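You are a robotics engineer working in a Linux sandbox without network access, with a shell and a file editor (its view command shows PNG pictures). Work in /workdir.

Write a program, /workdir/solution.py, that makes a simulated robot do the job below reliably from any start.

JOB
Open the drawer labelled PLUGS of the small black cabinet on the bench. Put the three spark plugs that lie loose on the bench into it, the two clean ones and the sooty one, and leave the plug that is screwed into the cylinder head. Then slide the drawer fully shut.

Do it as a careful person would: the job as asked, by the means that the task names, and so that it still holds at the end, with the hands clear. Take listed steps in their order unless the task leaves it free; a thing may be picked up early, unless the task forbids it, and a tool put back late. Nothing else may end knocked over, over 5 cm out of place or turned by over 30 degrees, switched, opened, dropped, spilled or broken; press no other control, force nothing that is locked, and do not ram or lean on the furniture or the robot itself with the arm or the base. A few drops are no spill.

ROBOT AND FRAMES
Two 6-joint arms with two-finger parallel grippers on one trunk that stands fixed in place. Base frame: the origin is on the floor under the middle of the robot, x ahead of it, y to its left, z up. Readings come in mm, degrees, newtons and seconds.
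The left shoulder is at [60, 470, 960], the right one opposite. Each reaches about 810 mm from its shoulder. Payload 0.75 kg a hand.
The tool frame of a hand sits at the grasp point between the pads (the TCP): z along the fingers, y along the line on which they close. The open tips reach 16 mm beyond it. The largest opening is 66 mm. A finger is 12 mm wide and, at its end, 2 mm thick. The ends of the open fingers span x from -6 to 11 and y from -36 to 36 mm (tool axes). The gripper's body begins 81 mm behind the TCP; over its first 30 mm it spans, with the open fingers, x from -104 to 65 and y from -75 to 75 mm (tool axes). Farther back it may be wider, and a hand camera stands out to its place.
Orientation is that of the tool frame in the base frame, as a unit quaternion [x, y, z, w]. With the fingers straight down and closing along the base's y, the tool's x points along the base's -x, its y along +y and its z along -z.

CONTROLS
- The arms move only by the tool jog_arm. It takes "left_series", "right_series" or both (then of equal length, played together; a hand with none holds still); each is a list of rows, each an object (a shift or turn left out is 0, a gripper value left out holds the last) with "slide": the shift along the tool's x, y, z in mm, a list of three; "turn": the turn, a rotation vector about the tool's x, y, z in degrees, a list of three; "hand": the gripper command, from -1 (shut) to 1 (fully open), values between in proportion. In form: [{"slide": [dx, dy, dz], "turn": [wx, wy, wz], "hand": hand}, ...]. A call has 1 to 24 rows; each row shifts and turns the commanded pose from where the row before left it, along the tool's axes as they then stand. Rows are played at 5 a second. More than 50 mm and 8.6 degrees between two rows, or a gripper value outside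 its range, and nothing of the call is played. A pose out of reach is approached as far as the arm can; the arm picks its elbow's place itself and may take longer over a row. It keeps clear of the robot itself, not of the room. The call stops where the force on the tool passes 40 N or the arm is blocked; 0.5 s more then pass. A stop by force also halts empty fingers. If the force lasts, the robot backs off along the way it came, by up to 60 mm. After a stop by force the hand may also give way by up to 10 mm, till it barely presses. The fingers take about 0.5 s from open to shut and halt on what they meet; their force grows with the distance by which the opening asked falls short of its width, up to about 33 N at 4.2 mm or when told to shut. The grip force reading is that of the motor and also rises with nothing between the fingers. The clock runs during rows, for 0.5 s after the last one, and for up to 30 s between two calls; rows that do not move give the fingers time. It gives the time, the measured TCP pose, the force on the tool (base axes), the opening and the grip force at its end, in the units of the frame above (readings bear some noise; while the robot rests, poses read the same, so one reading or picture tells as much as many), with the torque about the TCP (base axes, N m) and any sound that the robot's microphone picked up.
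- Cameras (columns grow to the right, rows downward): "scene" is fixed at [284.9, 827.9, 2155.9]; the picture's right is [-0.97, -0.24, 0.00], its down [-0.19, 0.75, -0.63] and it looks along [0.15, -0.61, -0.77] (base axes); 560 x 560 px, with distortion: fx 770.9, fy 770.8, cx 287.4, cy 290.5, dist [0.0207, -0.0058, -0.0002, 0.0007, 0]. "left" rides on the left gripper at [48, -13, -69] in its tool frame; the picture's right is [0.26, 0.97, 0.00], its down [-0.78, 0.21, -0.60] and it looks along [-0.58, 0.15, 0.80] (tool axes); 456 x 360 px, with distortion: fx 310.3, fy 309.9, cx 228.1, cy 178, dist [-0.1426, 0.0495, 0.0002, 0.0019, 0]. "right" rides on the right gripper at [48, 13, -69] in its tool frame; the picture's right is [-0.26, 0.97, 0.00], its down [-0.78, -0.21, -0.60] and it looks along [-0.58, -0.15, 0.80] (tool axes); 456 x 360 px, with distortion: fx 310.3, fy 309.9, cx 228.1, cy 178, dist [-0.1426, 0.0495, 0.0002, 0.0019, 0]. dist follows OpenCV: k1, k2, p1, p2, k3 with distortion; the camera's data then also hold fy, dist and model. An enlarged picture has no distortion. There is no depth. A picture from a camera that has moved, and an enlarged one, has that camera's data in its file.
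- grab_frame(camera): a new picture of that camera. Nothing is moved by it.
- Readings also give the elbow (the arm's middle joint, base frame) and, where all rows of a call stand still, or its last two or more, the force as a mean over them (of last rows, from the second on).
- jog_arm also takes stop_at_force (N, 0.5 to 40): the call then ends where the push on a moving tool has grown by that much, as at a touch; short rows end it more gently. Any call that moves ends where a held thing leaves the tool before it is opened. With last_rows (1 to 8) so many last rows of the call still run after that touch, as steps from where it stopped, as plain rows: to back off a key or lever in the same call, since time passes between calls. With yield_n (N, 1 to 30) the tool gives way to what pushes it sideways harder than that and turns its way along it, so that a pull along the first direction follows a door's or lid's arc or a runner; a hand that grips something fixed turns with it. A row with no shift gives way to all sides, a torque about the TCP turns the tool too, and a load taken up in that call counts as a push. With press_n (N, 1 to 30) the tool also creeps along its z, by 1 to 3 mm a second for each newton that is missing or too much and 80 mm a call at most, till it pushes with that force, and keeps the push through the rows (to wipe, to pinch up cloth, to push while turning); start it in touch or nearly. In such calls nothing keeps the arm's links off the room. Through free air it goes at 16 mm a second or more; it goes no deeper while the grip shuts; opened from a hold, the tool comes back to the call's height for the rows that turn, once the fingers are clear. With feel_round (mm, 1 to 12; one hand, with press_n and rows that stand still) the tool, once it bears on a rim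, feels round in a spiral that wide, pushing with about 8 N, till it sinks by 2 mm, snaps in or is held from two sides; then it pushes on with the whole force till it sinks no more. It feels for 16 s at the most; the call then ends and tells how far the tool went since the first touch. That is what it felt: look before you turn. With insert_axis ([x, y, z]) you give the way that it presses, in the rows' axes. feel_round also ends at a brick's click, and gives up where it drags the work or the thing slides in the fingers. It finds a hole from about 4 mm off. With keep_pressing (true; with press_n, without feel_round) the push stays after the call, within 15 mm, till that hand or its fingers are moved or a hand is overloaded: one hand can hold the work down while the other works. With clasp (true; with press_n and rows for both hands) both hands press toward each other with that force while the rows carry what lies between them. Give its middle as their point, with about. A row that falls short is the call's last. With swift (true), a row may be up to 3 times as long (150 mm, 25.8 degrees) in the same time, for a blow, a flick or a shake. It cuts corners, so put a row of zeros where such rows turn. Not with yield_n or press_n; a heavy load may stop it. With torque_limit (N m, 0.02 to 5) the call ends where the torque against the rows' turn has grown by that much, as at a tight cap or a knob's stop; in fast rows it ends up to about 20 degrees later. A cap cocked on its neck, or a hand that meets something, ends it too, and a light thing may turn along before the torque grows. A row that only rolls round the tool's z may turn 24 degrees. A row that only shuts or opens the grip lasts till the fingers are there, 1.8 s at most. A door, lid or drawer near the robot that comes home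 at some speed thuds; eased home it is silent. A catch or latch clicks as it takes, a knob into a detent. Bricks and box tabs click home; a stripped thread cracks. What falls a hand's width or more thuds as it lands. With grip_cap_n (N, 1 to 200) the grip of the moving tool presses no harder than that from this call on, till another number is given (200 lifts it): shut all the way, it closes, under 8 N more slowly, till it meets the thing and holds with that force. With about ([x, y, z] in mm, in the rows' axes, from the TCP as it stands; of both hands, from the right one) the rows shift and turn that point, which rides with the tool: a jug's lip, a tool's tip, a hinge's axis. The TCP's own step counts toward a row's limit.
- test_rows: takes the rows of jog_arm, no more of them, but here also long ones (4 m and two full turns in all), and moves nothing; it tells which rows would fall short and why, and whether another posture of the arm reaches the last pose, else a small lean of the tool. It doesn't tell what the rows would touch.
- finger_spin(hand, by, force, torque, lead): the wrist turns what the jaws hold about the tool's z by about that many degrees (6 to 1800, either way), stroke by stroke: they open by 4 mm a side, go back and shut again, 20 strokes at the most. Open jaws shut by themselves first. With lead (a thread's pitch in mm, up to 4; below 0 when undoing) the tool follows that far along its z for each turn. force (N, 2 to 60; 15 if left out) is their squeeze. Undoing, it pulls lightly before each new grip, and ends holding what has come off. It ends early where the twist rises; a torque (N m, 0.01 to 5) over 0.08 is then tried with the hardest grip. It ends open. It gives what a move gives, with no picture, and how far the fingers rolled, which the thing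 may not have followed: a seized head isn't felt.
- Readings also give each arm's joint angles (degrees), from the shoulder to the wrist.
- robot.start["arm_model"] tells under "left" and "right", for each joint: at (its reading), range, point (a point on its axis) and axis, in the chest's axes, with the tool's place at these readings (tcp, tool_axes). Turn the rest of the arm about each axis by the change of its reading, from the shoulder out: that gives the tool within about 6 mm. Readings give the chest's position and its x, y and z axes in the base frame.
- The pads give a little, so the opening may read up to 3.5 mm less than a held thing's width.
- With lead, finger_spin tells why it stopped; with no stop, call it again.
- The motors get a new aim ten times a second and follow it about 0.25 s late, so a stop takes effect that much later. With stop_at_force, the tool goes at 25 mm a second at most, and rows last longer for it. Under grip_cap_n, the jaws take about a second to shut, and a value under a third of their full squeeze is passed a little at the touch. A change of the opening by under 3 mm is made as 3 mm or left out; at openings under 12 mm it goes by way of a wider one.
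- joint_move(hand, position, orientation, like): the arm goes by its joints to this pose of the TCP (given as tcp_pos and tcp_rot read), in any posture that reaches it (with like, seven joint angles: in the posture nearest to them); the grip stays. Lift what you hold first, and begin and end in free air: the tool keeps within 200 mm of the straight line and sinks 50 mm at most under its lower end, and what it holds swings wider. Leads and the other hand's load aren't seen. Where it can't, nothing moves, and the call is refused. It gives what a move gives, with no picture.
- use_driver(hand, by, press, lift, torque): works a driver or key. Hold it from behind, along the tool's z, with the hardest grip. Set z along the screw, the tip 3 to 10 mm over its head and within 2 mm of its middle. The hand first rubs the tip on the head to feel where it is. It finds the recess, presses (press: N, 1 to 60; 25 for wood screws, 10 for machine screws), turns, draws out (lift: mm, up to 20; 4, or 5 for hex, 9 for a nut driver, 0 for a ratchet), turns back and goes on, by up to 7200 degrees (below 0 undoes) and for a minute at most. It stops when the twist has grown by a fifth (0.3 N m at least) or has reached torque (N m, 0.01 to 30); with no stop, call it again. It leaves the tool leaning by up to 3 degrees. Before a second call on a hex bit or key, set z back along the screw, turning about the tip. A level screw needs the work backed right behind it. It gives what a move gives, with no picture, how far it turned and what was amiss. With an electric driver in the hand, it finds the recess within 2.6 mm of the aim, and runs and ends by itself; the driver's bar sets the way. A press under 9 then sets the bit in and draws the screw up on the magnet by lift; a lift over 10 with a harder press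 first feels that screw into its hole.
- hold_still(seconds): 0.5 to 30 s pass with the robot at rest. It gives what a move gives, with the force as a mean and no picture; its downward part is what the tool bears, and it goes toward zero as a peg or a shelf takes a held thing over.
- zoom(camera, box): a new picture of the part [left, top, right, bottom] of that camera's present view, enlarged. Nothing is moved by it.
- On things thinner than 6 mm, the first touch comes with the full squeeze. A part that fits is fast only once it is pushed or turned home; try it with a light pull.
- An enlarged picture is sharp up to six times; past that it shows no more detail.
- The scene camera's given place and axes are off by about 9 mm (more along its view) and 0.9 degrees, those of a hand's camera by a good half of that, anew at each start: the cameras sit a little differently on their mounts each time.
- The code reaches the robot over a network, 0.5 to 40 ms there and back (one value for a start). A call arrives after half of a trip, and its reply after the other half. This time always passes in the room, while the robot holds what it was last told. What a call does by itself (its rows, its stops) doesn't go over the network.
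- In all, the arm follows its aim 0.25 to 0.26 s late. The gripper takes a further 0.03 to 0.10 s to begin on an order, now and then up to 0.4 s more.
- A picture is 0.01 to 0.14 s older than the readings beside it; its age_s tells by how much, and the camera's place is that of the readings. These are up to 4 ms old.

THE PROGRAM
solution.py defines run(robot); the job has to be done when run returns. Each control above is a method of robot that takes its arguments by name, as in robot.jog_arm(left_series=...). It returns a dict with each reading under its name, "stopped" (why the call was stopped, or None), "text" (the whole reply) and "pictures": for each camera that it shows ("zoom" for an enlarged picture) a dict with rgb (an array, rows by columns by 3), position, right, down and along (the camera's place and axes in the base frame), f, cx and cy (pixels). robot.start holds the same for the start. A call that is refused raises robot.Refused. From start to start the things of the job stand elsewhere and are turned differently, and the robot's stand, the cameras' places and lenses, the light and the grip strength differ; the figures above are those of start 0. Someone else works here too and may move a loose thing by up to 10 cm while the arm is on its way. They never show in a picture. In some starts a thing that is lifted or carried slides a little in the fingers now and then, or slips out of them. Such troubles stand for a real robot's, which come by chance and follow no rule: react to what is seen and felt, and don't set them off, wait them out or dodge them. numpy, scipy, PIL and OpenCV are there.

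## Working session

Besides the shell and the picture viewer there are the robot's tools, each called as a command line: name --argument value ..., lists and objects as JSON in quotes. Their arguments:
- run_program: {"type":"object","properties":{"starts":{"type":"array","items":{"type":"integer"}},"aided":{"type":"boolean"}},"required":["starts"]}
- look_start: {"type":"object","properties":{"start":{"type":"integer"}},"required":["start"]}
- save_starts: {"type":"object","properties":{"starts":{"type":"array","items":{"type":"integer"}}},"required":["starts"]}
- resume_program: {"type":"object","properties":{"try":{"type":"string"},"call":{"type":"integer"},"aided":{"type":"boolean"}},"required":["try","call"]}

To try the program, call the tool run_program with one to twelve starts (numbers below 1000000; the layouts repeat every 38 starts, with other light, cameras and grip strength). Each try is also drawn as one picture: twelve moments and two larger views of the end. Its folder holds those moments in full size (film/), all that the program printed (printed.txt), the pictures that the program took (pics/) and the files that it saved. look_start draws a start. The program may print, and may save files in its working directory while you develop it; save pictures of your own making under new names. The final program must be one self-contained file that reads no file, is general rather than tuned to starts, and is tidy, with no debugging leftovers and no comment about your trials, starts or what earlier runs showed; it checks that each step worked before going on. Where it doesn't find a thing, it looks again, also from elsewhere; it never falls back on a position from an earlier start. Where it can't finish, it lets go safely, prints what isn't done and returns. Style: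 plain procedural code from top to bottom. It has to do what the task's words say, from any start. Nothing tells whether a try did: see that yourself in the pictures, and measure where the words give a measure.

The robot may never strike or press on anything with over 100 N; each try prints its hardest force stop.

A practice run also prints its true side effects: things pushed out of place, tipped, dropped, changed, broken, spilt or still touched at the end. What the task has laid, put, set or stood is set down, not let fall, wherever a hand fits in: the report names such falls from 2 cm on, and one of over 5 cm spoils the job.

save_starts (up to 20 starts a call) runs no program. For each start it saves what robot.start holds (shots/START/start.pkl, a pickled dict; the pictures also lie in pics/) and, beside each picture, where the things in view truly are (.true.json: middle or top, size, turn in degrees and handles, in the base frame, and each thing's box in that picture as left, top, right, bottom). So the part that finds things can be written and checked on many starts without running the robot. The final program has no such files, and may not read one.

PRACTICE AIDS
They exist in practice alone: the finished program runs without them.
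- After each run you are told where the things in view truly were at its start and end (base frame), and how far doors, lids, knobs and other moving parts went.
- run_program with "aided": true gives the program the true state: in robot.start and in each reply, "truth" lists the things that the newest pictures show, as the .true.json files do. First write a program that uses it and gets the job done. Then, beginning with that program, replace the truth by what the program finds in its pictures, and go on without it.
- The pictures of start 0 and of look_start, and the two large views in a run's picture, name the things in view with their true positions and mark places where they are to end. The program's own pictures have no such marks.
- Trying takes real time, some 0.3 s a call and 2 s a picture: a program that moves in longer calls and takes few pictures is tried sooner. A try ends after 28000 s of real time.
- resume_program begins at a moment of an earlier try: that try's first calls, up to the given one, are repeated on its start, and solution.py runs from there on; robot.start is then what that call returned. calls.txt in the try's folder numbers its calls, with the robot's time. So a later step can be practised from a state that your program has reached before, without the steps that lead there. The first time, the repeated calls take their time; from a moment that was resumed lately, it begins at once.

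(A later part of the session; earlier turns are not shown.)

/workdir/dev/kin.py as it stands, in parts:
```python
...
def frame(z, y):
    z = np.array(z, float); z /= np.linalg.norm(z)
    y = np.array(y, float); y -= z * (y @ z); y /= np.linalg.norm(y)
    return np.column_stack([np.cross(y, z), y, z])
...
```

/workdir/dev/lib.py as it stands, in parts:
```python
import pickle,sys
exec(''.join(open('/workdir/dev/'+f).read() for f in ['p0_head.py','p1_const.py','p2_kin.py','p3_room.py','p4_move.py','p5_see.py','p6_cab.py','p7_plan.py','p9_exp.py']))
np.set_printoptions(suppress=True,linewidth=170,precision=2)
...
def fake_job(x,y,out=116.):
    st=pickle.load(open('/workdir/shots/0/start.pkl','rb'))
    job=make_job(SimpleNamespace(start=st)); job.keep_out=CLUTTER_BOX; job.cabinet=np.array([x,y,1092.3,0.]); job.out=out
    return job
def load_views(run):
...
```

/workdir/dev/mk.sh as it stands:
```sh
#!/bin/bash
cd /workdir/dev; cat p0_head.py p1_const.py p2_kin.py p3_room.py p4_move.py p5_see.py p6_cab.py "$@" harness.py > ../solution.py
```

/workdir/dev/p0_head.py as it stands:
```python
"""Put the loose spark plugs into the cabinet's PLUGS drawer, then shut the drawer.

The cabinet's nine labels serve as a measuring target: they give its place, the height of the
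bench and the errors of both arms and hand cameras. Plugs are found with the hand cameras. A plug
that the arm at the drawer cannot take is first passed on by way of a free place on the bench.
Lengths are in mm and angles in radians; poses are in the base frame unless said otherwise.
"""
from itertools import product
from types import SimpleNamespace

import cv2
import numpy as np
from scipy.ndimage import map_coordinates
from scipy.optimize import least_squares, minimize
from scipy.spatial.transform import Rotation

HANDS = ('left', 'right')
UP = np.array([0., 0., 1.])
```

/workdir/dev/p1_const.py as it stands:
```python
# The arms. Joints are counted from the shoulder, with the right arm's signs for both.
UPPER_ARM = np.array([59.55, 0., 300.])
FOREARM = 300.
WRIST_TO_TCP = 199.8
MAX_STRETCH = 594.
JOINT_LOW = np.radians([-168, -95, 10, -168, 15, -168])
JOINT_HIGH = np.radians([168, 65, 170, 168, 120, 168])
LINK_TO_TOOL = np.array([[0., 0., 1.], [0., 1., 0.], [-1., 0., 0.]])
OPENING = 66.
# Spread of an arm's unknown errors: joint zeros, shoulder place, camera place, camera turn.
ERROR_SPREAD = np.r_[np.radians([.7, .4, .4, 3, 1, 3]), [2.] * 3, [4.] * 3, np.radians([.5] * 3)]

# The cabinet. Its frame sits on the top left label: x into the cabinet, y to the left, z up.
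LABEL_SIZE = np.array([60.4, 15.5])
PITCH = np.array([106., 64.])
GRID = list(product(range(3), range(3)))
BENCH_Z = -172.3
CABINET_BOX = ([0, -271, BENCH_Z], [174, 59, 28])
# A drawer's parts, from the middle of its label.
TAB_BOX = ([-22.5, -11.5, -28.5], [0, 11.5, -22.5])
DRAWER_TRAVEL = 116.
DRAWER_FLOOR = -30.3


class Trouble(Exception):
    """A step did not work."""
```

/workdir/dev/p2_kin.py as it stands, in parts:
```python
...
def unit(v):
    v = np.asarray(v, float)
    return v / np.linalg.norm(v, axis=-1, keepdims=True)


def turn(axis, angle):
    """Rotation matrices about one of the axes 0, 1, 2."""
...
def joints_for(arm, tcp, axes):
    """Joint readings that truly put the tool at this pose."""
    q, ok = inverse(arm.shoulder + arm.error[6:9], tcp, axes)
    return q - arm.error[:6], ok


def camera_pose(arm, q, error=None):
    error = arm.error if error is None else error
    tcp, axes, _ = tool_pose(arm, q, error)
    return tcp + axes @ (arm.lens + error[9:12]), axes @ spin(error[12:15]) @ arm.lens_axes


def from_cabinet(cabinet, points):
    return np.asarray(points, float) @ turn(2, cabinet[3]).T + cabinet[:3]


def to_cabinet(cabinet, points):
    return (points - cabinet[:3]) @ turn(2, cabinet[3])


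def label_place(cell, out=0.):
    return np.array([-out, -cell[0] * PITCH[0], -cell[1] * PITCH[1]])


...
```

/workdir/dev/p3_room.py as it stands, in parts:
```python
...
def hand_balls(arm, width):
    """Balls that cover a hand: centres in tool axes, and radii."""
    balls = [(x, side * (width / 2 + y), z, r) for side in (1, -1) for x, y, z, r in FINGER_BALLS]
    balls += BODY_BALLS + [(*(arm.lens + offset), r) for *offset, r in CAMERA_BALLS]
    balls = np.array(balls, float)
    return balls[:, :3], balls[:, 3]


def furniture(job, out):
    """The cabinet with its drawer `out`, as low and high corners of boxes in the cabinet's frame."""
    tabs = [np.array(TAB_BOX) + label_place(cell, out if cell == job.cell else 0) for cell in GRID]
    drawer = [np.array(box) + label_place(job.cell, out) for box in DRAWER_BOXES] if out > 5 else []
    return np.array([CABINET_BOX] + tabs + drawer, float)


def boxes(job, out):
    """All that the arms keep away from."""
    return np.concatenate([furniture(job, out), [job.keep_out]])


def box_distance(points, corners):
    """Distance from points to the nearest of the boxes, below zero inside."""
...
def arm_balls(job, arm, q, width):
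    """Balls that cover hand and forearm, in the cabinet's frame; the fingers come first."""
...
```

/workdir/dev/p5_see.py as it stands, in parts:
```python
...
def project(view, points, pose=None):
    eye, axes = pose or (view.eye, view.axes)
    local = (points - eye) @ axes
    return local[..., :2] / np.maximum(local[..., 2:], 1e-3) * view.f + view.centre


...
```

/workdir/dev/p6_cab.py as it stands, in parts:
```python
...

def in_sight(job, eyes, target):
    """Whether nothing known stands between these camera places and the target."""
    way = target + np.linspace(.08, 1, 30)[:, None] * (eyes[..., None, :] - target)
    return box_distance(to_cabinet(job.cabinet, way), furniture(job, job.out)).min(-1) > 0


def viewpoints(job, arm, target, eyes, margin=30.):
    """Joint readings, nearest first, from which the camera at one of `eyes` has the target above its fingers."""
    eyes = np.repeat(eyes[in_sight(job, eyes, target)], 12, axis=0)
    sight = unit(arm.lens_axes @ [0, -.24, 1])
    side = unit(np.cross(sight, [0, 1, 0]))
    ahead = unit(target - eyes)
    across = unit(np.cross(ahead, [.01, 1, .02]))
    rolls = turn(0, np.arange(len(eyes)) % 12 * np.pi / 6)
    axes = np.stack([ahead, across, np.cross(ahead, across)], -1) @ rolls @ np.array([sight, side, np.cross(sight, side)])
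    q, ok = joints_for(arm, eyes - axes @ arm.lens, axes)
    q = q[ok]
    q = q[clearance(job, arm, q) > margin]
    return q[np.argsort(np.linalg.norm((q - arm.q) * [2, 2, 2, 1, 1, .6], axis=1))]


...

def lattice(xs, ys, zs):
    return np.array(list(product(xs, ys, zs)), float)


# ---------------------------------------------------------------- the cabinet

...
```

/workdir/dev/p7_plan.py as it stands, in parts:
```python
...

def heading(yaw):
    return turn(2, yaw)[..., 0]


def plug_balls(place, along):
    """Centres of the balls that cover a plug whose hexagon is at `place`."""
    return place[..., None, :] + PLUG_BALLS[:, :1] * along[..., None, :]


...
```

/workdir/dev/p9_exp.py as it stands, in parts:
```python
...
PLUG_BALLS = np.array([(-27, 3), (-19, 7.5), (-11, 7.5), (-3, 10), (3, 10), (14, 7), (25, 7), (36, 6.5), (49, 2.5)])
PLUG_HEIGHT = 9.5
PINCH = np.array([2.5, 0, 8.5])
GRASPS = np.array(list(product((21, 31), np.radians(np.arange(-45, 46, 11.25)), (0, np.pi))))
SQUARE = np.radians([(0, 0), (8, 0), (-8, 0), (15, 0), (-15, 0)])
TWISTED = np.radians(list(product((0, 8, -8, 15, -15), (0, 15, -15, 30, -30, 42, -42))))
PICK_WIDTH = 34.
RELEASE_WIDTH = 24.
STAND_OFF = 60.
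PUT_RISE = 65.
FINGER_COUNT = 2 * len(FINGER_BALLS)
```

View /workdir/tmp/a.png

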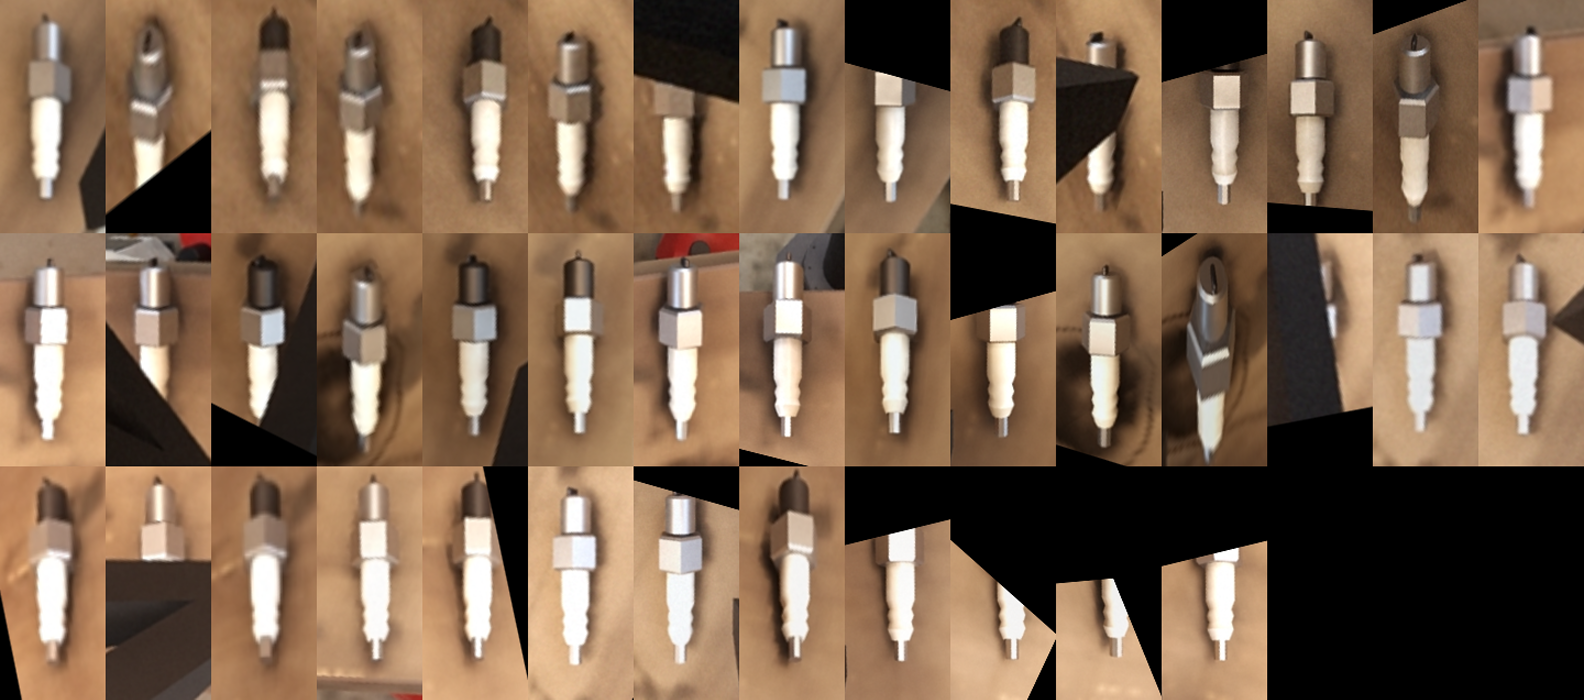

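```bash
cd /workdir/dev; cat > p5b_plug.py <<'E'
# ---------------------------------------------------------------- seeing plugs

def heading(yaw):
    return turn(2, yaw)[..., 0]


def lattice(*axes):
    return np.array(list(product(*axes)), float)


def in_sight(job, eyes, targets):
    """Whether the cabinet leaves the way free between camera places and targets."""
    eyes, targets = to_cabinet(job.cabinet, eyes), to_cabinet(job.cabinet, targets)
    free = True
    for low, high in furniture(job, job.out):
        a, b = ((corner - eyes) / (targets - eyes + 1e-9) for corner in (low, high))
        free = free & (np.maximum(np.minimum(a, b).max(-1), 0) > np.minimum(np.maximum(a, b).min(-1), 1))
    return free


def in_picture(arm, q, width, points):
    """Whether points lie in the hand camera's picture, clear of the fingers."""
    eye, axes = camera_pose(arm, q)
    local = (points - eye[..., None, :]) @ axes
    free = (np.abs(local[..., :2]) < local[..., 2:] * HALF_VIEW).all(-1)
    centres, radii = hand_balls(arm, width)
    fingers = (centres[:FINGER_COUNT] - arm.lens - arm.error[9:12]) @ arm.lens_axes
    cover = np.arcsin(np.minimum((radii[:FINGER_COUNT] + 2) / np.linalg.norm(fingers, axis=1), 1))
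    return free & (unit(local) @ unit(fingers).T < np.cos(cover)).all(-1)


def shows(job, arm, q, width, points):
    return in_picture(arm, q, width, points) & in_sight(job, camera_pose(arm, q)[0][..., None, :], points)


def outline_fit(view, colours, poses, height):
    """How well lying plugs at these poses (x, y, yaw) explain the picture: ceramic, metal, calm around."""
    place = np.c_[poses[:, :2], np.full(len(poses), height)][:, None, None]
    along = heading(poses[:, 2])[:, None, None]
    across = unit(np.cross(along, place - view.eye))
    inner, outer = OUTLINE[:, :2], OUTLINE[:, 2:]
    points = np.stack([inner, outer, outer + 4 * unit(outer - inner)])
    points = np.concatenate([points, points * [1, -1]], 1)
    pixels = project(view, place + points[..., :1] * along + points[..., 1:] * across).astype(np.float32)
    pixels = pixels.reshape(len(poses), -1, 2)
    seen = cv2.remap(colours, pixels, None, cv2.INTER_LINEAR, borderMode=cv2.BORDER_REPLICATE)
    inside, outside, beyond = np.moveaxis(seen.reshape(len(poses), 3, -1, 3), 1, 0)
    white = np.tile((inner[:, 0] > 9) & (inner[:, 0] < 42), 2)
    ceramic = np.tanh((inside.min(-1) - outside.min(-1))[:, white] / .4)
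    metal = np.tanh(np.abs(inside - outside).max(-1)[:, ~white] / .3)
    unrest = np.tanh(np.abs(beyond - outside).max(-1) / .4)
    return ceramic.mean(1), metal.mean(1), unrest.mean(1), np.sort(ceramic, 1)[:, :5].mean(1)


def white_bars(view, colours, low, high, height):
    """Poses (x, y, yaw) of the most ceramic-like streaks on the level plane within these bounds."""
    xs, ys = (np.arange(a - 30, b + 30, 2.) for a, b in zip(low, high))
    points = np.stack(np.broadcast_arrays(xs, ys[:, None], height), -1)
    plane = cv2.remap(colours.min(2), project(view, points).astype(np.float32), None, cv2.INTER_LINEAR,
                      borderMode=cv2.BORDER_REPLICATE)
    yaws, responses = np.arange(12) * np.pi / 12, []
    for yaw in yaws:
        s, u = np.moveaxis(2 * np.mgrid[-11:12, -11:12][::-1].transpose(1, 2, 0) @ turn(2, yaw)[:2, :2], -1, 0)
        bars = [np.float32(np.exp(-(s / 14)**4 - ((u - offset) / 3)**2)) for offset in (0, -12, 12)]
        middle, *flanks = (cv2.filter2D(plane, -1, bar / bar.sum()) for bar in bars)
        responses.append(middle - np.maximum(*flanks))
    best = np.max(responses, 0)
    rows, columns = np.nonzero((best > .15) & (best == cv2.dilate(best, np.ones((7, 7)))))
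    order = np.argsort(-best[rows, columns])
    return np.c_[xs[columns], ys[rows], yaws[np.argmax(responses, 0)[rows, columns]]][order]


def plugs_in_view(job, view, low, high, height):
    """The plugs that lie wholly in view at this height, within these bounds of the base frame."""
    colours = np.log(cv2.GaussianBlur(view.rgb.astype(np.float32), (0, 0), .7) + 12)
    bars = white_bars(view, colours, low, high, height)
    bars = bars[shows(job, view.arm, view.q, view.width, np.c_[bars[:, :2], np.full(len(bars), height)])]
    found = []
    for (x, y, yaw), half_turn in product(bars[:25], (0, np.pi)):
        middle, yaw = np.array([x, y]), yaw + half_turn
        for reach in ((24, 3, .2), (4, 1.5, .07), (1.5, .6, .025)):
            steps = lattice(*(np.linspace(-r, r, n) for r, n in zip(reach, (13 if reach[0] > 9 else 5, 5, 5))))
            middles = middle + steps[:, :2] @ turn(2, yaw)[:2, :2].T
            poses = np.c_[middles - 25 * heading(yaw + steps[:, 2])[:, :2], yaw + steps[:, 2]]
            ceramic, metal, unrest, weak = outline_fit(view, colours, poses, height)
            score = ceramic + metal - unrest
            i = score.argmax()
            middle, yaw = middles[i], poses[i, 2]
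        plug = SimpleNamespace(place=np.r_[poses[i, :2], height], yaw=yaw, score=score[i], parts=(ceramic[i], metal[i], unrest[i], weak[i]))
        ends = plug.place + np.array([[-24], [10], [44]]) * heading(yaw)
        if (plug.score > PLUG_SCORE and (ends[1, :2] > low).all() and (ends[1, :2] < high).all()
                and shows(job, view.arm, view.q, view.width, ends).all()):
            found.append(plug)
    plugs = []
    for plug in sorted(found, key=lambda plug: -plug.score):
        if all(plug_gap(plug.place, plug.yaw, other) > 6 for other in plugs):
            plugs.append(plug)
    return plugs


def axis_distance(points, plug):
    """Distance from points to a plug's axis."""
    along = heading(plug.yaw)
    nearest = plug.place + np.clip((points - plug.place) @ along, -22, 42)[..., None] * along
    return np.linalg.norm(points - nearest, axis=-1)


def plug_gap(place, yaw, other):
    """Distance between the axes of plugs lying at these poses and another one."""
    points = place[..., None, :] + np.linspace(-22, 42, 9)[:, None] * heading(yaw)[..., None, :]
    return axis_distance(points, other).min(-1)


E
cat >> p9_exp.py <<'E'
HALF_VIEW = np.array([.70, .55])
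PLUG_SCORE = .5
OUTLINE = np.array([(s, r - 1.8, s, r + 1.8) for s, r in [(-23, 7.2), (-19, 7.2), (-15, 7.2), (-12, 7.2), (-6, 10), (-2, 10), (2, 10), (6, 10),
    (13, 6.5), (17, 6.5), (21, 6.5), (25, 6.2), (29, 5.8), (33, 5.8), (37, 5.5), (46, 2.4), (49, 2.4)]]
    + [(-24.5, 4, -29, 5), (-6.5, 8.8, -11, 9.3), (6.5, 8.5, 11, 9), (39, 3, 44, 5), (40, 2.5, 45, 4.5)])
E
python - <<'E'
s=open('/workdir/dev/p6_cab.py').read()
s=s[:s.index('def in_sight')]+s[s.index('def viewpoints'):]
s=s[:s.index('def lattice')]+s[s.index('# ---------------------------------------------------------------- the cabinet'):]
open('/workdir/dev/p6_cab.py','w').write(s)
s=open('/workdir/dev/p7_plan.py').read()
s=s[:s.index('def heading')]+s[s.index('def plug_balls'):]
open('/workdir/dev/p7_plan.py','w').write(s)
for f in ('lib.py','mk.sh'):
    s=open('/workdir/dev/'+f).read()
    s=s.replace("'p5_see.py',","'p5_see.py','p5b_plug.py',").replace("p5_see.py p6","p5_see.py p5b_plug.py p6")
    open('/workdir/dev/'+f,'w').write(s)
E
cat > t12.py <<'E'
from lib import *
import time
for run in ('010_start1','010_start2','010_start4'):
    job,vs=load_views(run)
    h=job.cabinet[2]+BENCH_Z+PLUG_HEIGHT
    low,high=job.cabinet[:2]+[-170,-600],job.cabinet[:2]+[250,600]
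    for k,v in enumerate(vs):
        if v.tag=='held': continue
        t0=time.time(); ps=plugs_in_view(job,v,low,high,h); dt=time.time()-t0
        T=[(np.array(t['centre'])-13*heading(np.radians(t['yaw'])),np.radians(t['yaw'])) for t in v.truth]
        hit=set()
        for p in ps:
            d=[np.linalg.norm(p.place-t[0]) for t in T]; i=np.argmin(d)
            if d[i]<70:
                hit.add(i); print(run[-2:],k,v.tag,'TRUE ','%.2f'%p.score,np.array(p.parts),((p.place-T[i][0])@turn(2,T[i][1]))[:2].round(1),'%.1f'%np.degrees((p.yaw-T[i][1]+np.pi)%(2*np.pi)-np.pi))
            elif p.score>.7: print(run[-2:],k,v.tag,'false','%.2f'%p.score,np.array(p.parts),(p.place-job.cabinet[:3]).round())
        for i,(pl,y) in enumerate(T):
            if i not in hit and shows(job,v.arm,v.q,v.width,pl+np.array([[-24],[10],[44]])*heading(y)).all(): print(run,k,'MISS')
print(dt)
E
python t12.py
```

```text
t1 0 survey false 0.98 [ 0.54  0.71  0.27 -0.07] [ 192. -421. -163.]
t1 1 survey false 0.80 [0.67 0.41 0.29 0.03] [ 152. -480. -163.]
t1 1 survey false 0.77 [ 0.35  0.63  0.22 -0.19] [ 166. -423. -163.]
t1 1 survey false 0.72 [ 0.51  0.48  0.27 -0.  ] [-140. -361. -163.]
t1 2 survey TRUE  1.49 [0.99 0.83 0.33 0.98] [-4.3 -1. ] -3.7
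t1 2 survey false 0.82 [ 0.47  0.59  0.24 -0.03] [ 169. -359. -163.]
t1 2 survey false 0.74 [ 0.48  0.49  0.22 -0.11] [ 180. -420. -163.]
t1 4 survey TRUE  1.40 [0.99 0.72 0.31 0.98] [ 6.8 -5.2] -0.6
t1 4 survey TRUE  1.38 [0.99 0.67 0.28 0.99] [-3.4  4.5] 0.3
t1 4 survey false 0.78 [0.49 0.64 0.35 0.16] [  13.   60. -163.]
t1 4 survey false 0.74 [0.62 0.56 0.43 0.3 ] [ 243.  238. -163.]
t1 5 survey TRUE  1.59 [0.98 0.92 0.31 0.96] [-3.9  5. ] 1.4
t1 5 survey TRUE  1.45 [0.99 0.86 0.4  0.98] [ 4.6 -5.5] -2.7
t1 5 survey false 0.77 [0.59 0.64 0.46 0.28] [ 246.  240. -163.]
t1 5 survey false 0.77 [0.6  0.42 0.26 0.39] [ 160.  156. -163.]
t1 6 survey false 0.89 [0.68 0.49 0.28 0.38] [ 164.  157. -163.]
t1 6 survey false 0.75 [ 0.33  0.82  0.41 -0.1 ] [ 229.  286. -163.]
t1 6 survey false 0.73 [ 0.44  0.6   0.31 -0.25] [ 126.  449. -163.]
t1 6 survey false 0.71 [ 0.39  0.58  0.26 -0.47] [ 105.  463. -163.]
t1 7 close TRUE  1.52 [0.97 0.86 0.32 0.92] [-3.7 -5.4] 0.3
t1 7 close TRUE  1.09 [0.82 0.43 0.15 0.59] [12.4 67.5] -36.7
t1 7 close TRUE  0.58 [0.39 0.48 0.29 0.12] [35.2 21.4] 139.5
t1 8 standoff TRUE  0.52 [ 0.35  0.53  0.36 -0.41] [56.7 23.6] 139.7
t1 10 close TRUE  1.55 [0.98 0.96 0.38 0.94] [-3.2  5.2] 1.4
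t1 11 standoff TRUE  1.18 [0.98 0.48 0.27 0.95] [32.9  0.8] 171.5
t1 11 standoff false 0.77 [0.7  0.41 0.34 0.1 ] [-141.  153. -163.]
t1 13 close TRUE  1.41 [0.99 0.82 0.4  0.97] [ 1.7 -5. ] -1.3
t1 14 standoff TRUE  1.41 [0.99 0.7  0.27 0.97] [ 9.1 -3.1] -3.3
t1 14 standoff false 0.70 [0.26 0.77 0.33 0.07] [ 258.  383. -163.]
t1 14 standoff TRUE  0.52 [0.46 0.22 0.16 0.02] [-30.3  25.4] -110.0
t2 0 survey false 0.97 [ 0.53  0.72  0.28 -0.07] [ 188. -422. -163.]
t2 0 survey false 0.84 [0.55 0.49 0.2  0.08] [-146. -401. -163.]
t2 0 survey false 0.82 [ 0.47  0.72  0.37 -0.1 ] [-162. -422. -163.]
t2 0 survey false 0.81 [0.68 0.42 0.29 0.07] [ 154. -414. -163.]
t2 1 survey TRUE  1.59 [0.98 0.93 0.32 0.95] [-0.2 -1.4] 1.0
t2 1 survey false 0.75 [0.5  0.45 0.2  0.01] [-144. -308. -163.]
t2 2 survey TRUE  1.48 [0.99 0.88 0.39 0.97] [ 0.1 -2.8] 0.7
t2 3 survey TRUE  0.65 [ 0.46  0.48  0.29 -0.18] [-28.6  30.7] -76.8
t2 4 survey TRUE  1.54 [1.   0.93 0.39 1.  ] [ 6.  -2.7] -0.5
t2 4 survey false 0.83 [0.65 0.65 0.47 0.43] [ 245.  242. -163.]
t2 4 survey false 0.78 [ 0.59  0.46  0.27 -0.03] [  61.   72. -163.]
t2 5 survey TRUE  1.59 [0.99 0.93 0.33 0.98] [-1.4 -1.9] 0.7
t2 5 survey false 0.85 [0.47 0.6  0.21 0.2 ] [ 158.  592. -163.]
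t2 6 survey TRUE  1.52 [0.97 0.81 0.26 0.92] [-3.7 -0. ] 0.6
t2 6 survey false 0.72 [ 0.47  0.56  0.32 -0.13] [ 128.  456. -163.]
t2 7 close TRUE  1.50 [0.99 0.96 0.44 0.97] [-0.2 -4. ] 2.2
t2 8 standoff TRUE  1.49 [0.99 0.86 0.36 0.98] [ 0.7 -2.2] -1.4
t2 10 close TRUE  1.51 [0.99 0.96 0.44 0.98] [-4.7 -2.3] -0.7
t2 10 close false 0.81 [0.59 0.48 0.25 0.26] [ 229.  168. -163.]
t2 10 close false 0.81 [ 0.39  0.75  0.34 -0.11] [ 233.  302. -163.]
t2 10 close false 0.79 [0.56 0.53 0.3  0.44] [ 205.  127. -163.]
t2 10 close false 0.74 [0.41 0.65 0.31 0.19] [ 245.  258. -163.]
t2 13 close TRUE  1.42 [1.   0.82 0.41 1.  ] [4.2 0. ] -4.6
t2 14 standoff TRUE  1.45 [0.93 0.87 0.35 0.74] [ 9.6 -1.9] -2.5
t4 0 survey false 0.95 [ 0.58  0.62  0.25 -0.04] [ 201. -418. -163.]
t4 0 survey false 0.95 [0.62 0.63 0.3  0.2 ] [-157. -428. -163.]
t4 0 survey false 0.81 [ 0.61  0.45  0.25 -0.06] [ 156. -412. -163.]
t4 0 survey false 0.73 [0.8  0.28 0.35 0.35] [ 118. -455. -163.]
t4 1 survey TRUE  1.51 [0.93 0.84 0.26 0.85] [-2.1 -5.7] 2.0
t4 2 survey TRUE  1.49 [0.97 0.87 0.35 0.94] [-3.9 -5.1] -0.7
t4 4 survey TRUE  1.48 [0.98 0.87 0.37 0.97] [-7.7 -3.2] -0.7
t4 4 survey false 0.89 [0.69 0.5  0.31 0.33] [  62.   74. -163.]
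t4 4 survey false 0.82 [0.65 0.63 0.46 0.39] [ 247.  244. -163.]
t4 5 survey TRUE  1.56 [0.98 0.87 0.29 0.96] [-9.3 -1.1] -0.7
t4 5 survey TRUE  1.32 [0.96 0.64 0.29 0.94] [-6.4 -0.4] 5.7
t4 5 survey false 0.80 [0.65 0.6  0.46 0.07] [ 129.  564. -163.]
t4 5 survey false 0.78 [0.42 0.57 0.22 0.16] [ 155.  596. -163.]
t4 5 survey false 0.72 [0.42 0.54 0.24 0.26] [ 207.  151. -163.]
t4 6 survey TRUE  1.33 [0.98 0.73 0.38 0.96] [-7.9 -1.2] 3.7
t4 7 close TRUE  1.44 [0.95 0.89 0.4  0.9 ] [-3.4 -5. ] 0.6
t4 7 close false 0.72 [ 0.47  0.45  0.19 -0.05] [ 180. -360. -163.]
t4 8 standoff TRUE  1.52 [0.94 0.93 0.36 0.92] [-1.4 -3.5] -0.0
t4 8 standoff TRUE  0.59 [0.43 0.49 0.33 0.07] [34.5 10.2] 166.3
t4 10 close TRUE  1.45 [0.99 0.89 0.43 0.98] [-8.8  1.7] 0.3
0.5202288627624512
```

```bash
cd /workdir/dev; cat > p7_plan.py <<'E'
# ---------------------------------------------------------------- planning grasps

def plug_balls(place, along):
    """Centres of the balls that cover a plug whose hexagon is at `place`."""
    return place[..., None, :] + PLUG_BALLS[:, :1] * along[..., None, :]


def plug_room(job, place, along, corners):
    balls = to_cabinet(job.cabinet, plug_balls(place, along))
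    return (box_distance(balls, corners) - PLUG_BALLS[:, 1]).min(-1)


def grasp_frame(grasp):
    """TCP and tool axes of a grasp in the plug's frame, whose x runs from hexagon to terminal."""
    axes = turn(1, np.pi + grasp[..., 1]) @ turn(2, grasp[..., 2])
    return grasp[..., :1] * [1, 0, 0] - axes @ PINCH, axes


def stretch_cost(arm, tcp, axes):
    far = np.linalg.norm(tcp - axes[..., 2] * WRIST_TO_TCP - arm.shoulder, axis=-1)
    return .08 * np.maximum(far - 570, 0)


def hand_room(job, arm, q, width, out, plugs):
    """The least gap between a hand at work and the cabinet, the bench or other plugs."""
    room = []
    for part in np.array_split(q, len(q) // 3000 + 1):
        centres, radii = arm_balls(job, arm, part, width)
        gaps = box_distance(centres, boxes(job, out))
        for plug in plugs:
            gaps = np.minimum(gaps, axis_distance(from_cabinet(job.cabinet, centres), plug) - 10)
        gaps[:, FINGER_COUNT:] = np.minimum(gaps, centres[..., 2] - BENCH_Z)[:, FINGER_COUNT:] - 3
        room.append((gaps - radii).min(-1))
    return np.concatenate(room)


def room_cost(room, least):
    return np.where(room > least, .7 * np.maximum(12 - room, 0), np.inf)


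def bench_grasps(job, arm, places, yaws, out, others, twists):
    """For plugs lying at these places, and each grasp: its least cost and the joint readings for it.

    The hand may be rolled about the plug, or skewed to it so that the closing fingers turn it."""
    shape = len(places), len(GRASPS), len(twists)
    spot, kind, twist = (index.ravel() for index in np.indices(shape))
    roll, skew = twists[twist].T
    pinch = places[spot] + GRASPS[kind, :1] * heading(yaws[spot])
    along = heading(yaws[spot] + skew)
    axes = turn(2, yaws[spot] + skew) @ turn(0, roll) @ grasp_frame(GRASPS)[1][kind]
    tips, radii = hand_balls(arm, PICK_WIDTH)
    raised = np.maximum((radii - axes[:, 2] @ (tips - PINCH).T).max(-1) - PLUG_HEIGHT, 0)
    tcp = pinch - axes @ PINCH + raised[:, None] * UP
    (q, ok), (above, ok_above) = (joints_for(arm, tcp - axes[..., 2] * back, axes) for back in (0, STAND_OFF))
    ok = np.flatnonzero(ok & ok_above & (raised < 3.5))
    turned = plug_room(job, (pinch - GRASPS[kind, :1] * along)[ok], along[ok], furniture(job, out))
    ok = ok[(turned > 0) | (skew[ok] == 0)]
    room = np.minimum(hand_room(job, arm, q[ok], PICK_WIDTH, out, others),
                      hand_room(job, arm, above[ok], PICK_WIDTH, out, others) - 3)
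    cost = np.full(len(spot), np.inf)
    cost[ok] = room_cost(room, 2) + stretch_cost(arm, tcp[ok], axes[ok])
    cost = (cost + (GRASPS[kind, 1] / .55)**2 + (roll / .2)**2 + (skew / .12)**2 + raised).reshape(shape)
    best = cost.argmin(-1)[..., None]
    return cost.min(-1), np.take_along_axis(q.reshape(*shape, 6), best[..., None], -2)[..., 0, :]


def drawer_poses(job, out):
    """Ways to stand a plug on its thread end in the drawer so that it sinks to lie on the floor."""
    turns = lattice(np.radians(np.arange(0, 360, 10)), np.radians([17, 26, 35, 44]), np.radians([0, 14, -14, 28, -28]))
    feet = lattice(np.linspace(15, out - 12, 8), np.linspace(-34, 34, 7), DRAWER_FLOOR + np.array([1, 7, 13]))
    tops = feet + 76 * heading(turns[:, :1])
    which, foot = np.nonzero((np.abs(tops[..., 1]) < 41) & (tops[..., 0] > 9) & (tops[..., 0] < out + 15))
    yaw, tilt, roll = turns[which].T + [[job.cabinet[3]], [0], [0]]
    hover = feet[foot, 2] - DRAWER_FLOOR
    foot = from_cabinet(job.cabinet, feet[foot] + label_place(job.cell, out))
    frame = turn(2, yaw) @ turn(1, -tilt) @ turn(0, roll)
    place = foot + 26.5 * frame[..., 0] + 7.2 * np.cos(tilt)[:, None] * UP
    lying = foot + 26.5 * heading(yaw) + (PLUG_HEIGHT - hover)[:, None] * UP
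    fall = (place + 13 * frame[..., 0] - lying)[:, 2]
    walls = furniture(job, out)[:-1]
    room = np.min([plug_room(job, place + rise * UP, frame[..., 0], walls) for rise in (0, 25, 50)], 0)
    cost = room_cost(room + 2, 6) + (fall / 14)**3 + hover / 4 + (roll / .3)**2
    for plug in job.inside:
        gap = (axis_distance(plug_balls(place, frame[..., 0]), plug) - PLUG_BALLS[:, 1]).min(-1) - 9
        cost += np.where(gap > 0, .5 * np.maximum(20 - plug_gap(lying, yaw, plug), 0), np.inf)
    keep = np.argsort(cost)[:np.sum(cost < 30)]
    return cost[keep], place[keep], frame[keep], lying[keep], yaw[keep]


def drawer_puts(job, arm, out, poses):
    """For each grasp: the least cost of putting a plug into the drawer, the joint readings and where it will lie."""
    base, place, frame, lying, yaw = poses
    puts = []
    for tcp, axes in zip(*grasp_frame(GRASPS)):
        tcp, axes = place + frame @ tcp, frame @ axes
        (q, ok), (above, ok_above) = (joints_for(arm, tcp + rise * UP, axes) for rise in (0, PUT_RISE))
        ok = np.flatnonzero(ok & ok_above)
        room = np.minimum(hand_room(job, arm, q[ok], RELEASE_WIDTH, out, job.inside),
                          hand_room(job, arm, (q + above)[ok] / 2, RELEASE_WIDTH, out, []))
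        cost = np.full(len(base), np.inf)
        cost[ok] = base[ok] + room_cost(room, 3) + stretch_cost(arm, tcp[ok] + PUT_RISE * UP, axes[ok])
        i = cost.argmin()
        puts.append(SimpleNamespace(cost=cost[i], q=q[i], place=lying[i], yaw=yaw[i], final=True))
    return puts


def relay_spots(job):
    """Places before the cabinet where a plug can be laid down and taken anew, with the grasps of both arms."""
    poses = lattice((-95, -70), np.arange(-320, 321, 40) - job.cabinet[1], np.radians(np.arange(0, 360, 22.5)))
    yaws = poses[:, 2] + job.cabinet[3]
    places = from_cabinet(job.cabinet, np.c_[poses[:, :2], np.full(len(poses), BENCH_Z + PLUG_HEIGHT)])
    places -= 11 * heading(yaws)
    grasps = {name: bench_grasps(job, arm, places, yaws, DRAWER_TRAVEL, [], SQUARE) for name, arm in job.arms.items()}
    return places, yaws, grasps


def destinations(job, others):
    """For each arm and grasp, where the plug goes next on its cheapest way into the drawer."""
    out = job.out if job.out > DRAWER_TRAVEL - 15 else DRAWER_TRAVEL
    poses = drawer_poses(job, out)
    best = {name: drawer_puts(job, arm, out, poses) for name, arm in job.arms.items()}
    places, yaws, grasps = job.spots
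    crowding = sum((np.maximum(110 - plug_gap(places, yaws, plug), 0) / 12)**2 for plug in others) + np.zeros(len(yaws))
    for _ in range(2):
        onward = crowding + np.min([grasps[name][0] + [goal.cost for goal in best[name]] for name in HANDS], (0, 2))
        for name, kind in product(HANDS, range(len(GRASPS))):
            cost = RELAY_COST + grasps[name][0][:, kind] + onward
            i = cost.argmin()
            if cost[i] < best[name][kind].cost:
                best[name][kind] = SimpleNamespace(cost=cost[i], q=grasps[name][1][i, kind], place=places[i],
                                                   yaw=yaws[i], final=False)
    return best


def plan_move(job, plug, out, goals):
    """The cheapest way to take this plug with the drawer `out`: cost, arm, grasp, joint readings, destination."""
    others = [other for other in job.plugs if other is not plug]
    moves = []
    for name, arm in job.arms.items():
        cost, q = bench_grasps(job, arm, plug.place[None], np.array([plug.yaw]), out, others, TWISTED)
        moves += [SimpleNamespace(cost=cost[0, kind] + goal.cost, arm=arm, grasp=GRASPS[kind], q=q[0, kind], goal=goal)
                  for kind, goal in enumerate(goals[name]) if out > 5 or not goal.final]
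    return min(moves, key=lambda move: move.cost)


E
cat >> p9_exp.py <<'E'
RELAY_COST = 12.
E
cat > t10.py <<'E'
from lib import *
import time,json,glob
cache={}
def getjob(x,y):
    if (x,y) not in cache:
        job=fake_job(x,y); job.inside=[]; t=time.time(); job.spots=relay_spots(job); t1=time.time()
        cache[x,y]=job
        seq=[]
        for k in range(3):
            poses=drawer_poses(job,116); 
            best=min((p for a in job.arms.values() for p in drawer_puts(job,a,116,poses)),key=lambda p:p.cost)
            seq.append('%.1f (%d,%d,%d)'%(best.cost,*(best.place-job.cabinet[:3]+[116,0,0])[:2],np.degrees(best.yaw))); job.inside.append(best)
        job.inside=[]
        print('== cabinet',x,y,'spots %.1fs'%(t1-t),'puts %.1fs'%((time.time()-t1)/3),len(poses[0]),seq)
    return cache[x,y]
for k in range(38):
    st=pickle.load(open(f'/workdir/shots/{k}/start.pkl','rb'))
    T={}
    for f in glob.glob(f'/workdir/shots/{k}/**/*.true.json',recursive=True):
        d=json.load(open(f))
        for t in (d if isinstance(d,list) else d.get('things',d)): T[(t['name'],tuple(np.round(t['centre'])))]=t
    if k==0: print(list(T)[:40])
    break
E
python t10.py; cat t8.py | head -30; ls ../shots/0 ../shots/0/pics
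```

```text
[('plugs drawer', (np.float64(645.0), np.float64(116.0), np.float64(1073.0))), ('spark plug', (np.float64(533.0), np.float64(-145.0), np.float64(930.0))), ('sooty spark plug', (np.float64(641.0), np.float64(248.0), np.float64(930.0))), ('spark plug', (np.float64(492.0), np.float64(224.0), np.float64(930.0)))]
from lib import *
import time
PB=np.array([(-27,2.5),(-19,7.5),(-11,7.5),(-4,10),(4,10),(14,7),(25,7),(36,6.5),(49,2.5)])
def analyse(hand,x,y):
    job=fake_job(x,y); arm=job.arms[hand]; t0=time.time()
    yaw,al,be=np.radians(np.array(list(product(range(0,360,10),range(-50,51,10),range(-40,41,10))))).T
    down=np.diag([-1.,1,-1])
    axes=turn(2,yaw)@turn(0,be)@turn(1,al)@down
    d=turn(2,yaw)[:,:,0]
    P=lattice(np.arange(-90,-5,7),np.arange(-30,31,5),[-20.8])
    i,j=[a.ravel() for a in np.meshgrid(np.arange(len(axes)),np.arange(len(P)),indexing='ij')]
    tcp=from_cabinet(job.cabinet,P[j])-axes[i]@[2.5,0,9.5]
    q,ok=joints_for(arm,tcp,axes[i]); i,j,tcp=i[ok],j[ok],tcp[ok]
    B=boxes(job,116); B=B[[0,2,11,12,13]]
    res=[]
    for sgn in (1,-1):
        pl=P[j][:,None]+sgn*PB[:,:1]*d[i][:,None]
        fit=((np.abs(pl[...,1])+PB[:,1]<44)&(pl[...,0]-PB[:,1]>-110)&(pl[...,0]+PB[:,1]<22)).all(1)
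        ii,jj,tt=i[fit],j[fit],tcp[fit]; best=np.full(len(ii),99.)
        for h in (15,10,5,0):
            q,ok=joints_for(arm,tt+[0,0,h],axes[ii])
            c,r=arm_balls(job,arm,q,29)
            ok&=(box_distance(c,B)-r).min(1)>2
            up=np.zeros(len(ii),bool)
            for dx in (0,-.6):
                u=joints_for(arm,tt+[58*dx,0,58],axes[ii])[1]
                pl=P[jj][:,None]+sgn*PB[:,:1]*d[ii][:,None]
                u&=((pl[...,0]+50*dx-PB[:,1]>-110)&(pl[...,0]+50*dx+PB[:,1]<0)).all(1)
                up|=u
            best[ok&up]=h
../shots/0:
pics
start.pkl

../shots/0/pics:
000_left.json
000_left.png
000_left.true.json
000_right.json
000_right.png
000_right.true.json
000_scene.json
000_scene.png
000_scene.true.json
```

```bash
cd /workdir/dev; python - <<'E'
s=open('t10.py').read()
s=s[:s.index("    if k==0")]+'''    D=[t for t in T.values() if t['name']=='plugs drawer']
    if not D: print(k,'no drawer'); continue
    job=getjob(round(D[0]['centre'][0]-70),round(D[0]['centre'][1]))
    job.plugs=[SimpleNamespace(place=np.array(t['centre'])-13*heading(np.radians(t['yaw'])),yaw=np.radians(t['yaw'])) for t in T.values() if t['name'] in('spark plug','sooty spark plug')]
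    o=[]
    for p in job.plugs:
        goals=destinations(job,[x for x in job.plugs if x is not p])
        m=plan_move(job,p,116,goals); m0=plan_move(job,p,0,goals)
        o.append('%s%s %4.1f/%4.1f'%(m.arm.name[0],'D' if m.goal.final else 'r',m.cost,m0.cost))
    print(k,job.cabinet[:2],' | '.join(o))
'''
open('t10.py','w').write(s)
E
time python t10.py
```

```text
== cabinet 575 116 spots 1.0s puts 1.8s 4761 ['4.7 (52,2,340)', '8.6 (52,-20,340)', '10.3 (78,13,340)']
0 [575. 116.] rr 28.2/28.2 | lD 15.3/32.0 | lD  6.9/17.9
1 [575. 116.] rr 26.3/26.3 | lD  4.9/17.9 | lD  9.0/23.2
== cabinet 575 -84 spots 0.9s puts 1.7s 4761 ['6.2 (52,-2,20)', '9.2 (52,20,20)', '11.9 (78,-13,20)']
2 [575. -84.] rD  7.8/23.9 | lr 50.6/50.6 | lr 54.3/54.3
== cabinet 575 -34 spots 0.8s puts 1.5s 3406 ['9.1 (74,-9,70)', '12.6 (49,-9,70)', '23.9 (28,-11,59)']
3 [575. -34.] rD 22.0/22.2 | lD 27.1/32.6 | lr 30.4/30.4
== cabinet 625 -84 spots 0.7s puts 1.3s 2849 ['9.2 (53,15,10)', '11.2 (52,-13,20)', '19.8 (76,-20,29)']
4 [625. -84.] rD 21.0/22.4 | lr 53.7/53.7 | lr 53.4/53.4
== cabinet 575 -184 spots 0.8s puts 2.1s 4759 ['2.6 (54,0,0)', '8.4 (54,22,0)', '8.9 (54,-22,0)']
5 [ 575. -184.] rD 14.5/22.0 | lr 20.9/20.9 | rD 37.1/ inf
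6 [575. 116.] rr 24.2/24.2 | lD  6.8/21.9 | lD  4.9/18.1
7 [575. -84.] rD  8.6/23.9 | lr 47.3/47.3 | lr 56.4/56.4
8 [575. 116.] rr 29.0/29.0 | lD  5.5/17.9 | lD  7.4/28.4
9 [575. 116.] rr 29.1/29.1 | lD  4.9/18.0 | lD  9.7/17.9
10 [575. 116.] rr 29.1/29.1 | lD 32.0/42.1 | lD  4.9/20.9
11 [575. 116.] rr 24.2/24.2 | lD 32.1/44.0 | lD  5.5/17.9
12 [575. -34.] rD  9.2/21.5 | lD 28.5/27.3 | lD 18.4/30.4Traceback (most recent call last):
  File "/workdir/dev/t10.py", line 21, in <module>
    for t in (d if isinstance(d,list) else d.get('things',d)): T[(t['name'],tuple(np.round(t['centre'])))]=t
                                                                                           ~^^^^^^^^^^
KeyError: 'centre'

real	2m13.834s
user	2m13.977s
sys	0m1.155s
```

```bash
cd /workdir/dev; python - <<'E'
s=open('p7_plan.py').read()
s=s[:s.index('def destinations')]+'''def destinations(job, others):
    """For each arm, where it can put a plug with each grasp, and what the rest of the way into the drawer costs."""
    out = job.out if job.out > DRAWER_TRAVEL - 15 else DRAWER_TRAVEL
    poses = drawer_poses(job, out)
    puts = {name: drawer_puts(job, arm, out, poses) for name, arm in job.arms.items()}
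    places, yaws, grasps = job.spots
    crowding = sum((np.maximum(110 - plug_gap(places, yaws, plug), 0) / 12)**2 for plug in others)
    finish = {name: np.array([put.cost for put in puts[name]]) for name in HANDS}
    for _ in range(2):
        onward = RELAY_COST + crowding + np.min([grasps[name][0] + finish[name] for name in HANDS], (0, 2))
        relay = {name: grasps[name][0] + onward[:, None] for name in HANDS}
        finish = {name: np.minimum(finish[name], relay[name].min(0)) for name in HANDS}
    return {name: puts[name] + [SimpleNamespace(kind=kind, cost=relay[name][i, kind], q=grasps[name][1][i, kind],
                                                place=places[i], yaw=yaws[i], final=False)
                                for kind, i in enumerate(relay[name].argmin(0))] for name in HANDS}


def plan_move(job, plug, out, goals):
    """The cheapest way to take this plug with the drawer `out`: cost, arm, joint readings and destination."""
    others = [other for other in job.plugs if other is not plug]
    moves = []
    for name, arm in job.arms.items():
        cost, q = bench_grasps(job, arm, plug.place[None], np.array([plug.yaw]), out, others, TWISTED)
        moves += [SimpleNamespace(cost=cost[0, goal.kind] + goal.cost, arm=arm, q=q[0, goal.kind], goal=goal)
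                  for goal in goals[name] if out > 5 or not goal.final]
    return min(moves, key=lambda move: move.cost)


'''
s=s.replace("for tcp, axes in zip(*grasp_frame(GRASPS)):","for kind, (tcp, axes) in enumerate(zip(*grasp_frame(GRASPS))):").replace("puts.append(SimpleNamespace(cost","puts.append(SimpleNamespace(kind=kind, cost")
open('p7_plan.py','w').write(s)
E
cat > t13.py <<'E'
from lib import *
for x,y,py in ((575,116,-200),(575,-84,250),(625,-84,250),(575,-134,250),(575,-34,250)):
    job=fake_job(x,y); job.inside=[]; job.spots=relay_spots(job)
    goals=destinations(job,[])
    p=SimpleNamespace(place=np.array([x-60.,py,929.5]),yaw=1.); job.plugs=[p]
    print('==',x,y)
    for a in HANDS: print(a,np.array([g.cost for g in goals[a][:36]]).reshape(2,9,2).min((0,2)).round(0))
    for k in range(4):
        m=plan_move(job,p,116,goals)
        print('  ',m.arm.name,'total %.1f pick %.1f'%(m.cost,m.cost-m.goal.cost),(GRASPS[m.goal.kind]*[1,57.3,57.3]).round(),m.goal.final,m.goal.place.round(),round(np.degrees(m.goal.yaw)))
        if m.goal.final: break
        p.place,p.yaw=m.goal.place,m.goal.yaw
E
python t13.py
```

```text
== 575 116
left [inf  7.  6.  5.  5.  9. inf inf 14.]
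right [inf inf inf inf inf inf inf inf inf]
   right total 24.2 pick 1.1 [ 21. -34. 180.] False [469.   0. 930.] 0
   left total 9.0 pick 2.3 [ 21. -34.   0.] True [ 513.  116. 1072.] 0
== 575 -84
left [inf inf inf inf inf inf inf inf inf]
right [inf  8.  7.  6.  7. 14. inf inf inf]
   left total 34.9 pick 1.1 [31. 34.  0.] False [491.  -0. 930.] 180
   right total 20.6 pick 1.1 [31. 34.  0.] False [ 490. -324.  930.] 158
   right total 6.3 pick 0.1 [ 31. -11.   0.] True [ 512.  -86. 1072.] 20
== 625 -84
left [inf inf inf inf inf inf inf inf inf]
right [inf 13.  9.  9. 17. inf inf inf inf]
   left total 44.4 pick 2.0 [31. 11.  0.] False [540.  84. 930.] 202
   right total 27.3 pick 3.9 [ 31.  45. 180.] False [ 540. -324.  930.] 158
   right total 9.3 pick 0.1 [ 31. -11.   0.] True [ 563.  -68. 1072.] 10
== 575 -134
left [inf inf inf inf inf inf inf inf inf]
right [inf  7.  6.  4.  5.  8. 14. inf 11.]
   left total 24.1 pick 1.1 [ 21. -34. 180.] False [469.   0. 930.] 0
   right total 8.9 pick 2.3 [ 21. -34.   0.] True [ 513. -134. 1072.] 0
== 575 -34
left [inf inf 18. 30. inf inf inf inf inf]
right [inf 13. 10.  9. 14. inf inf inf inf]
   left total 18.4 pick 0.5 [ 31. -23.   0.] True [ 534.  -25. 1072.] 290
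```

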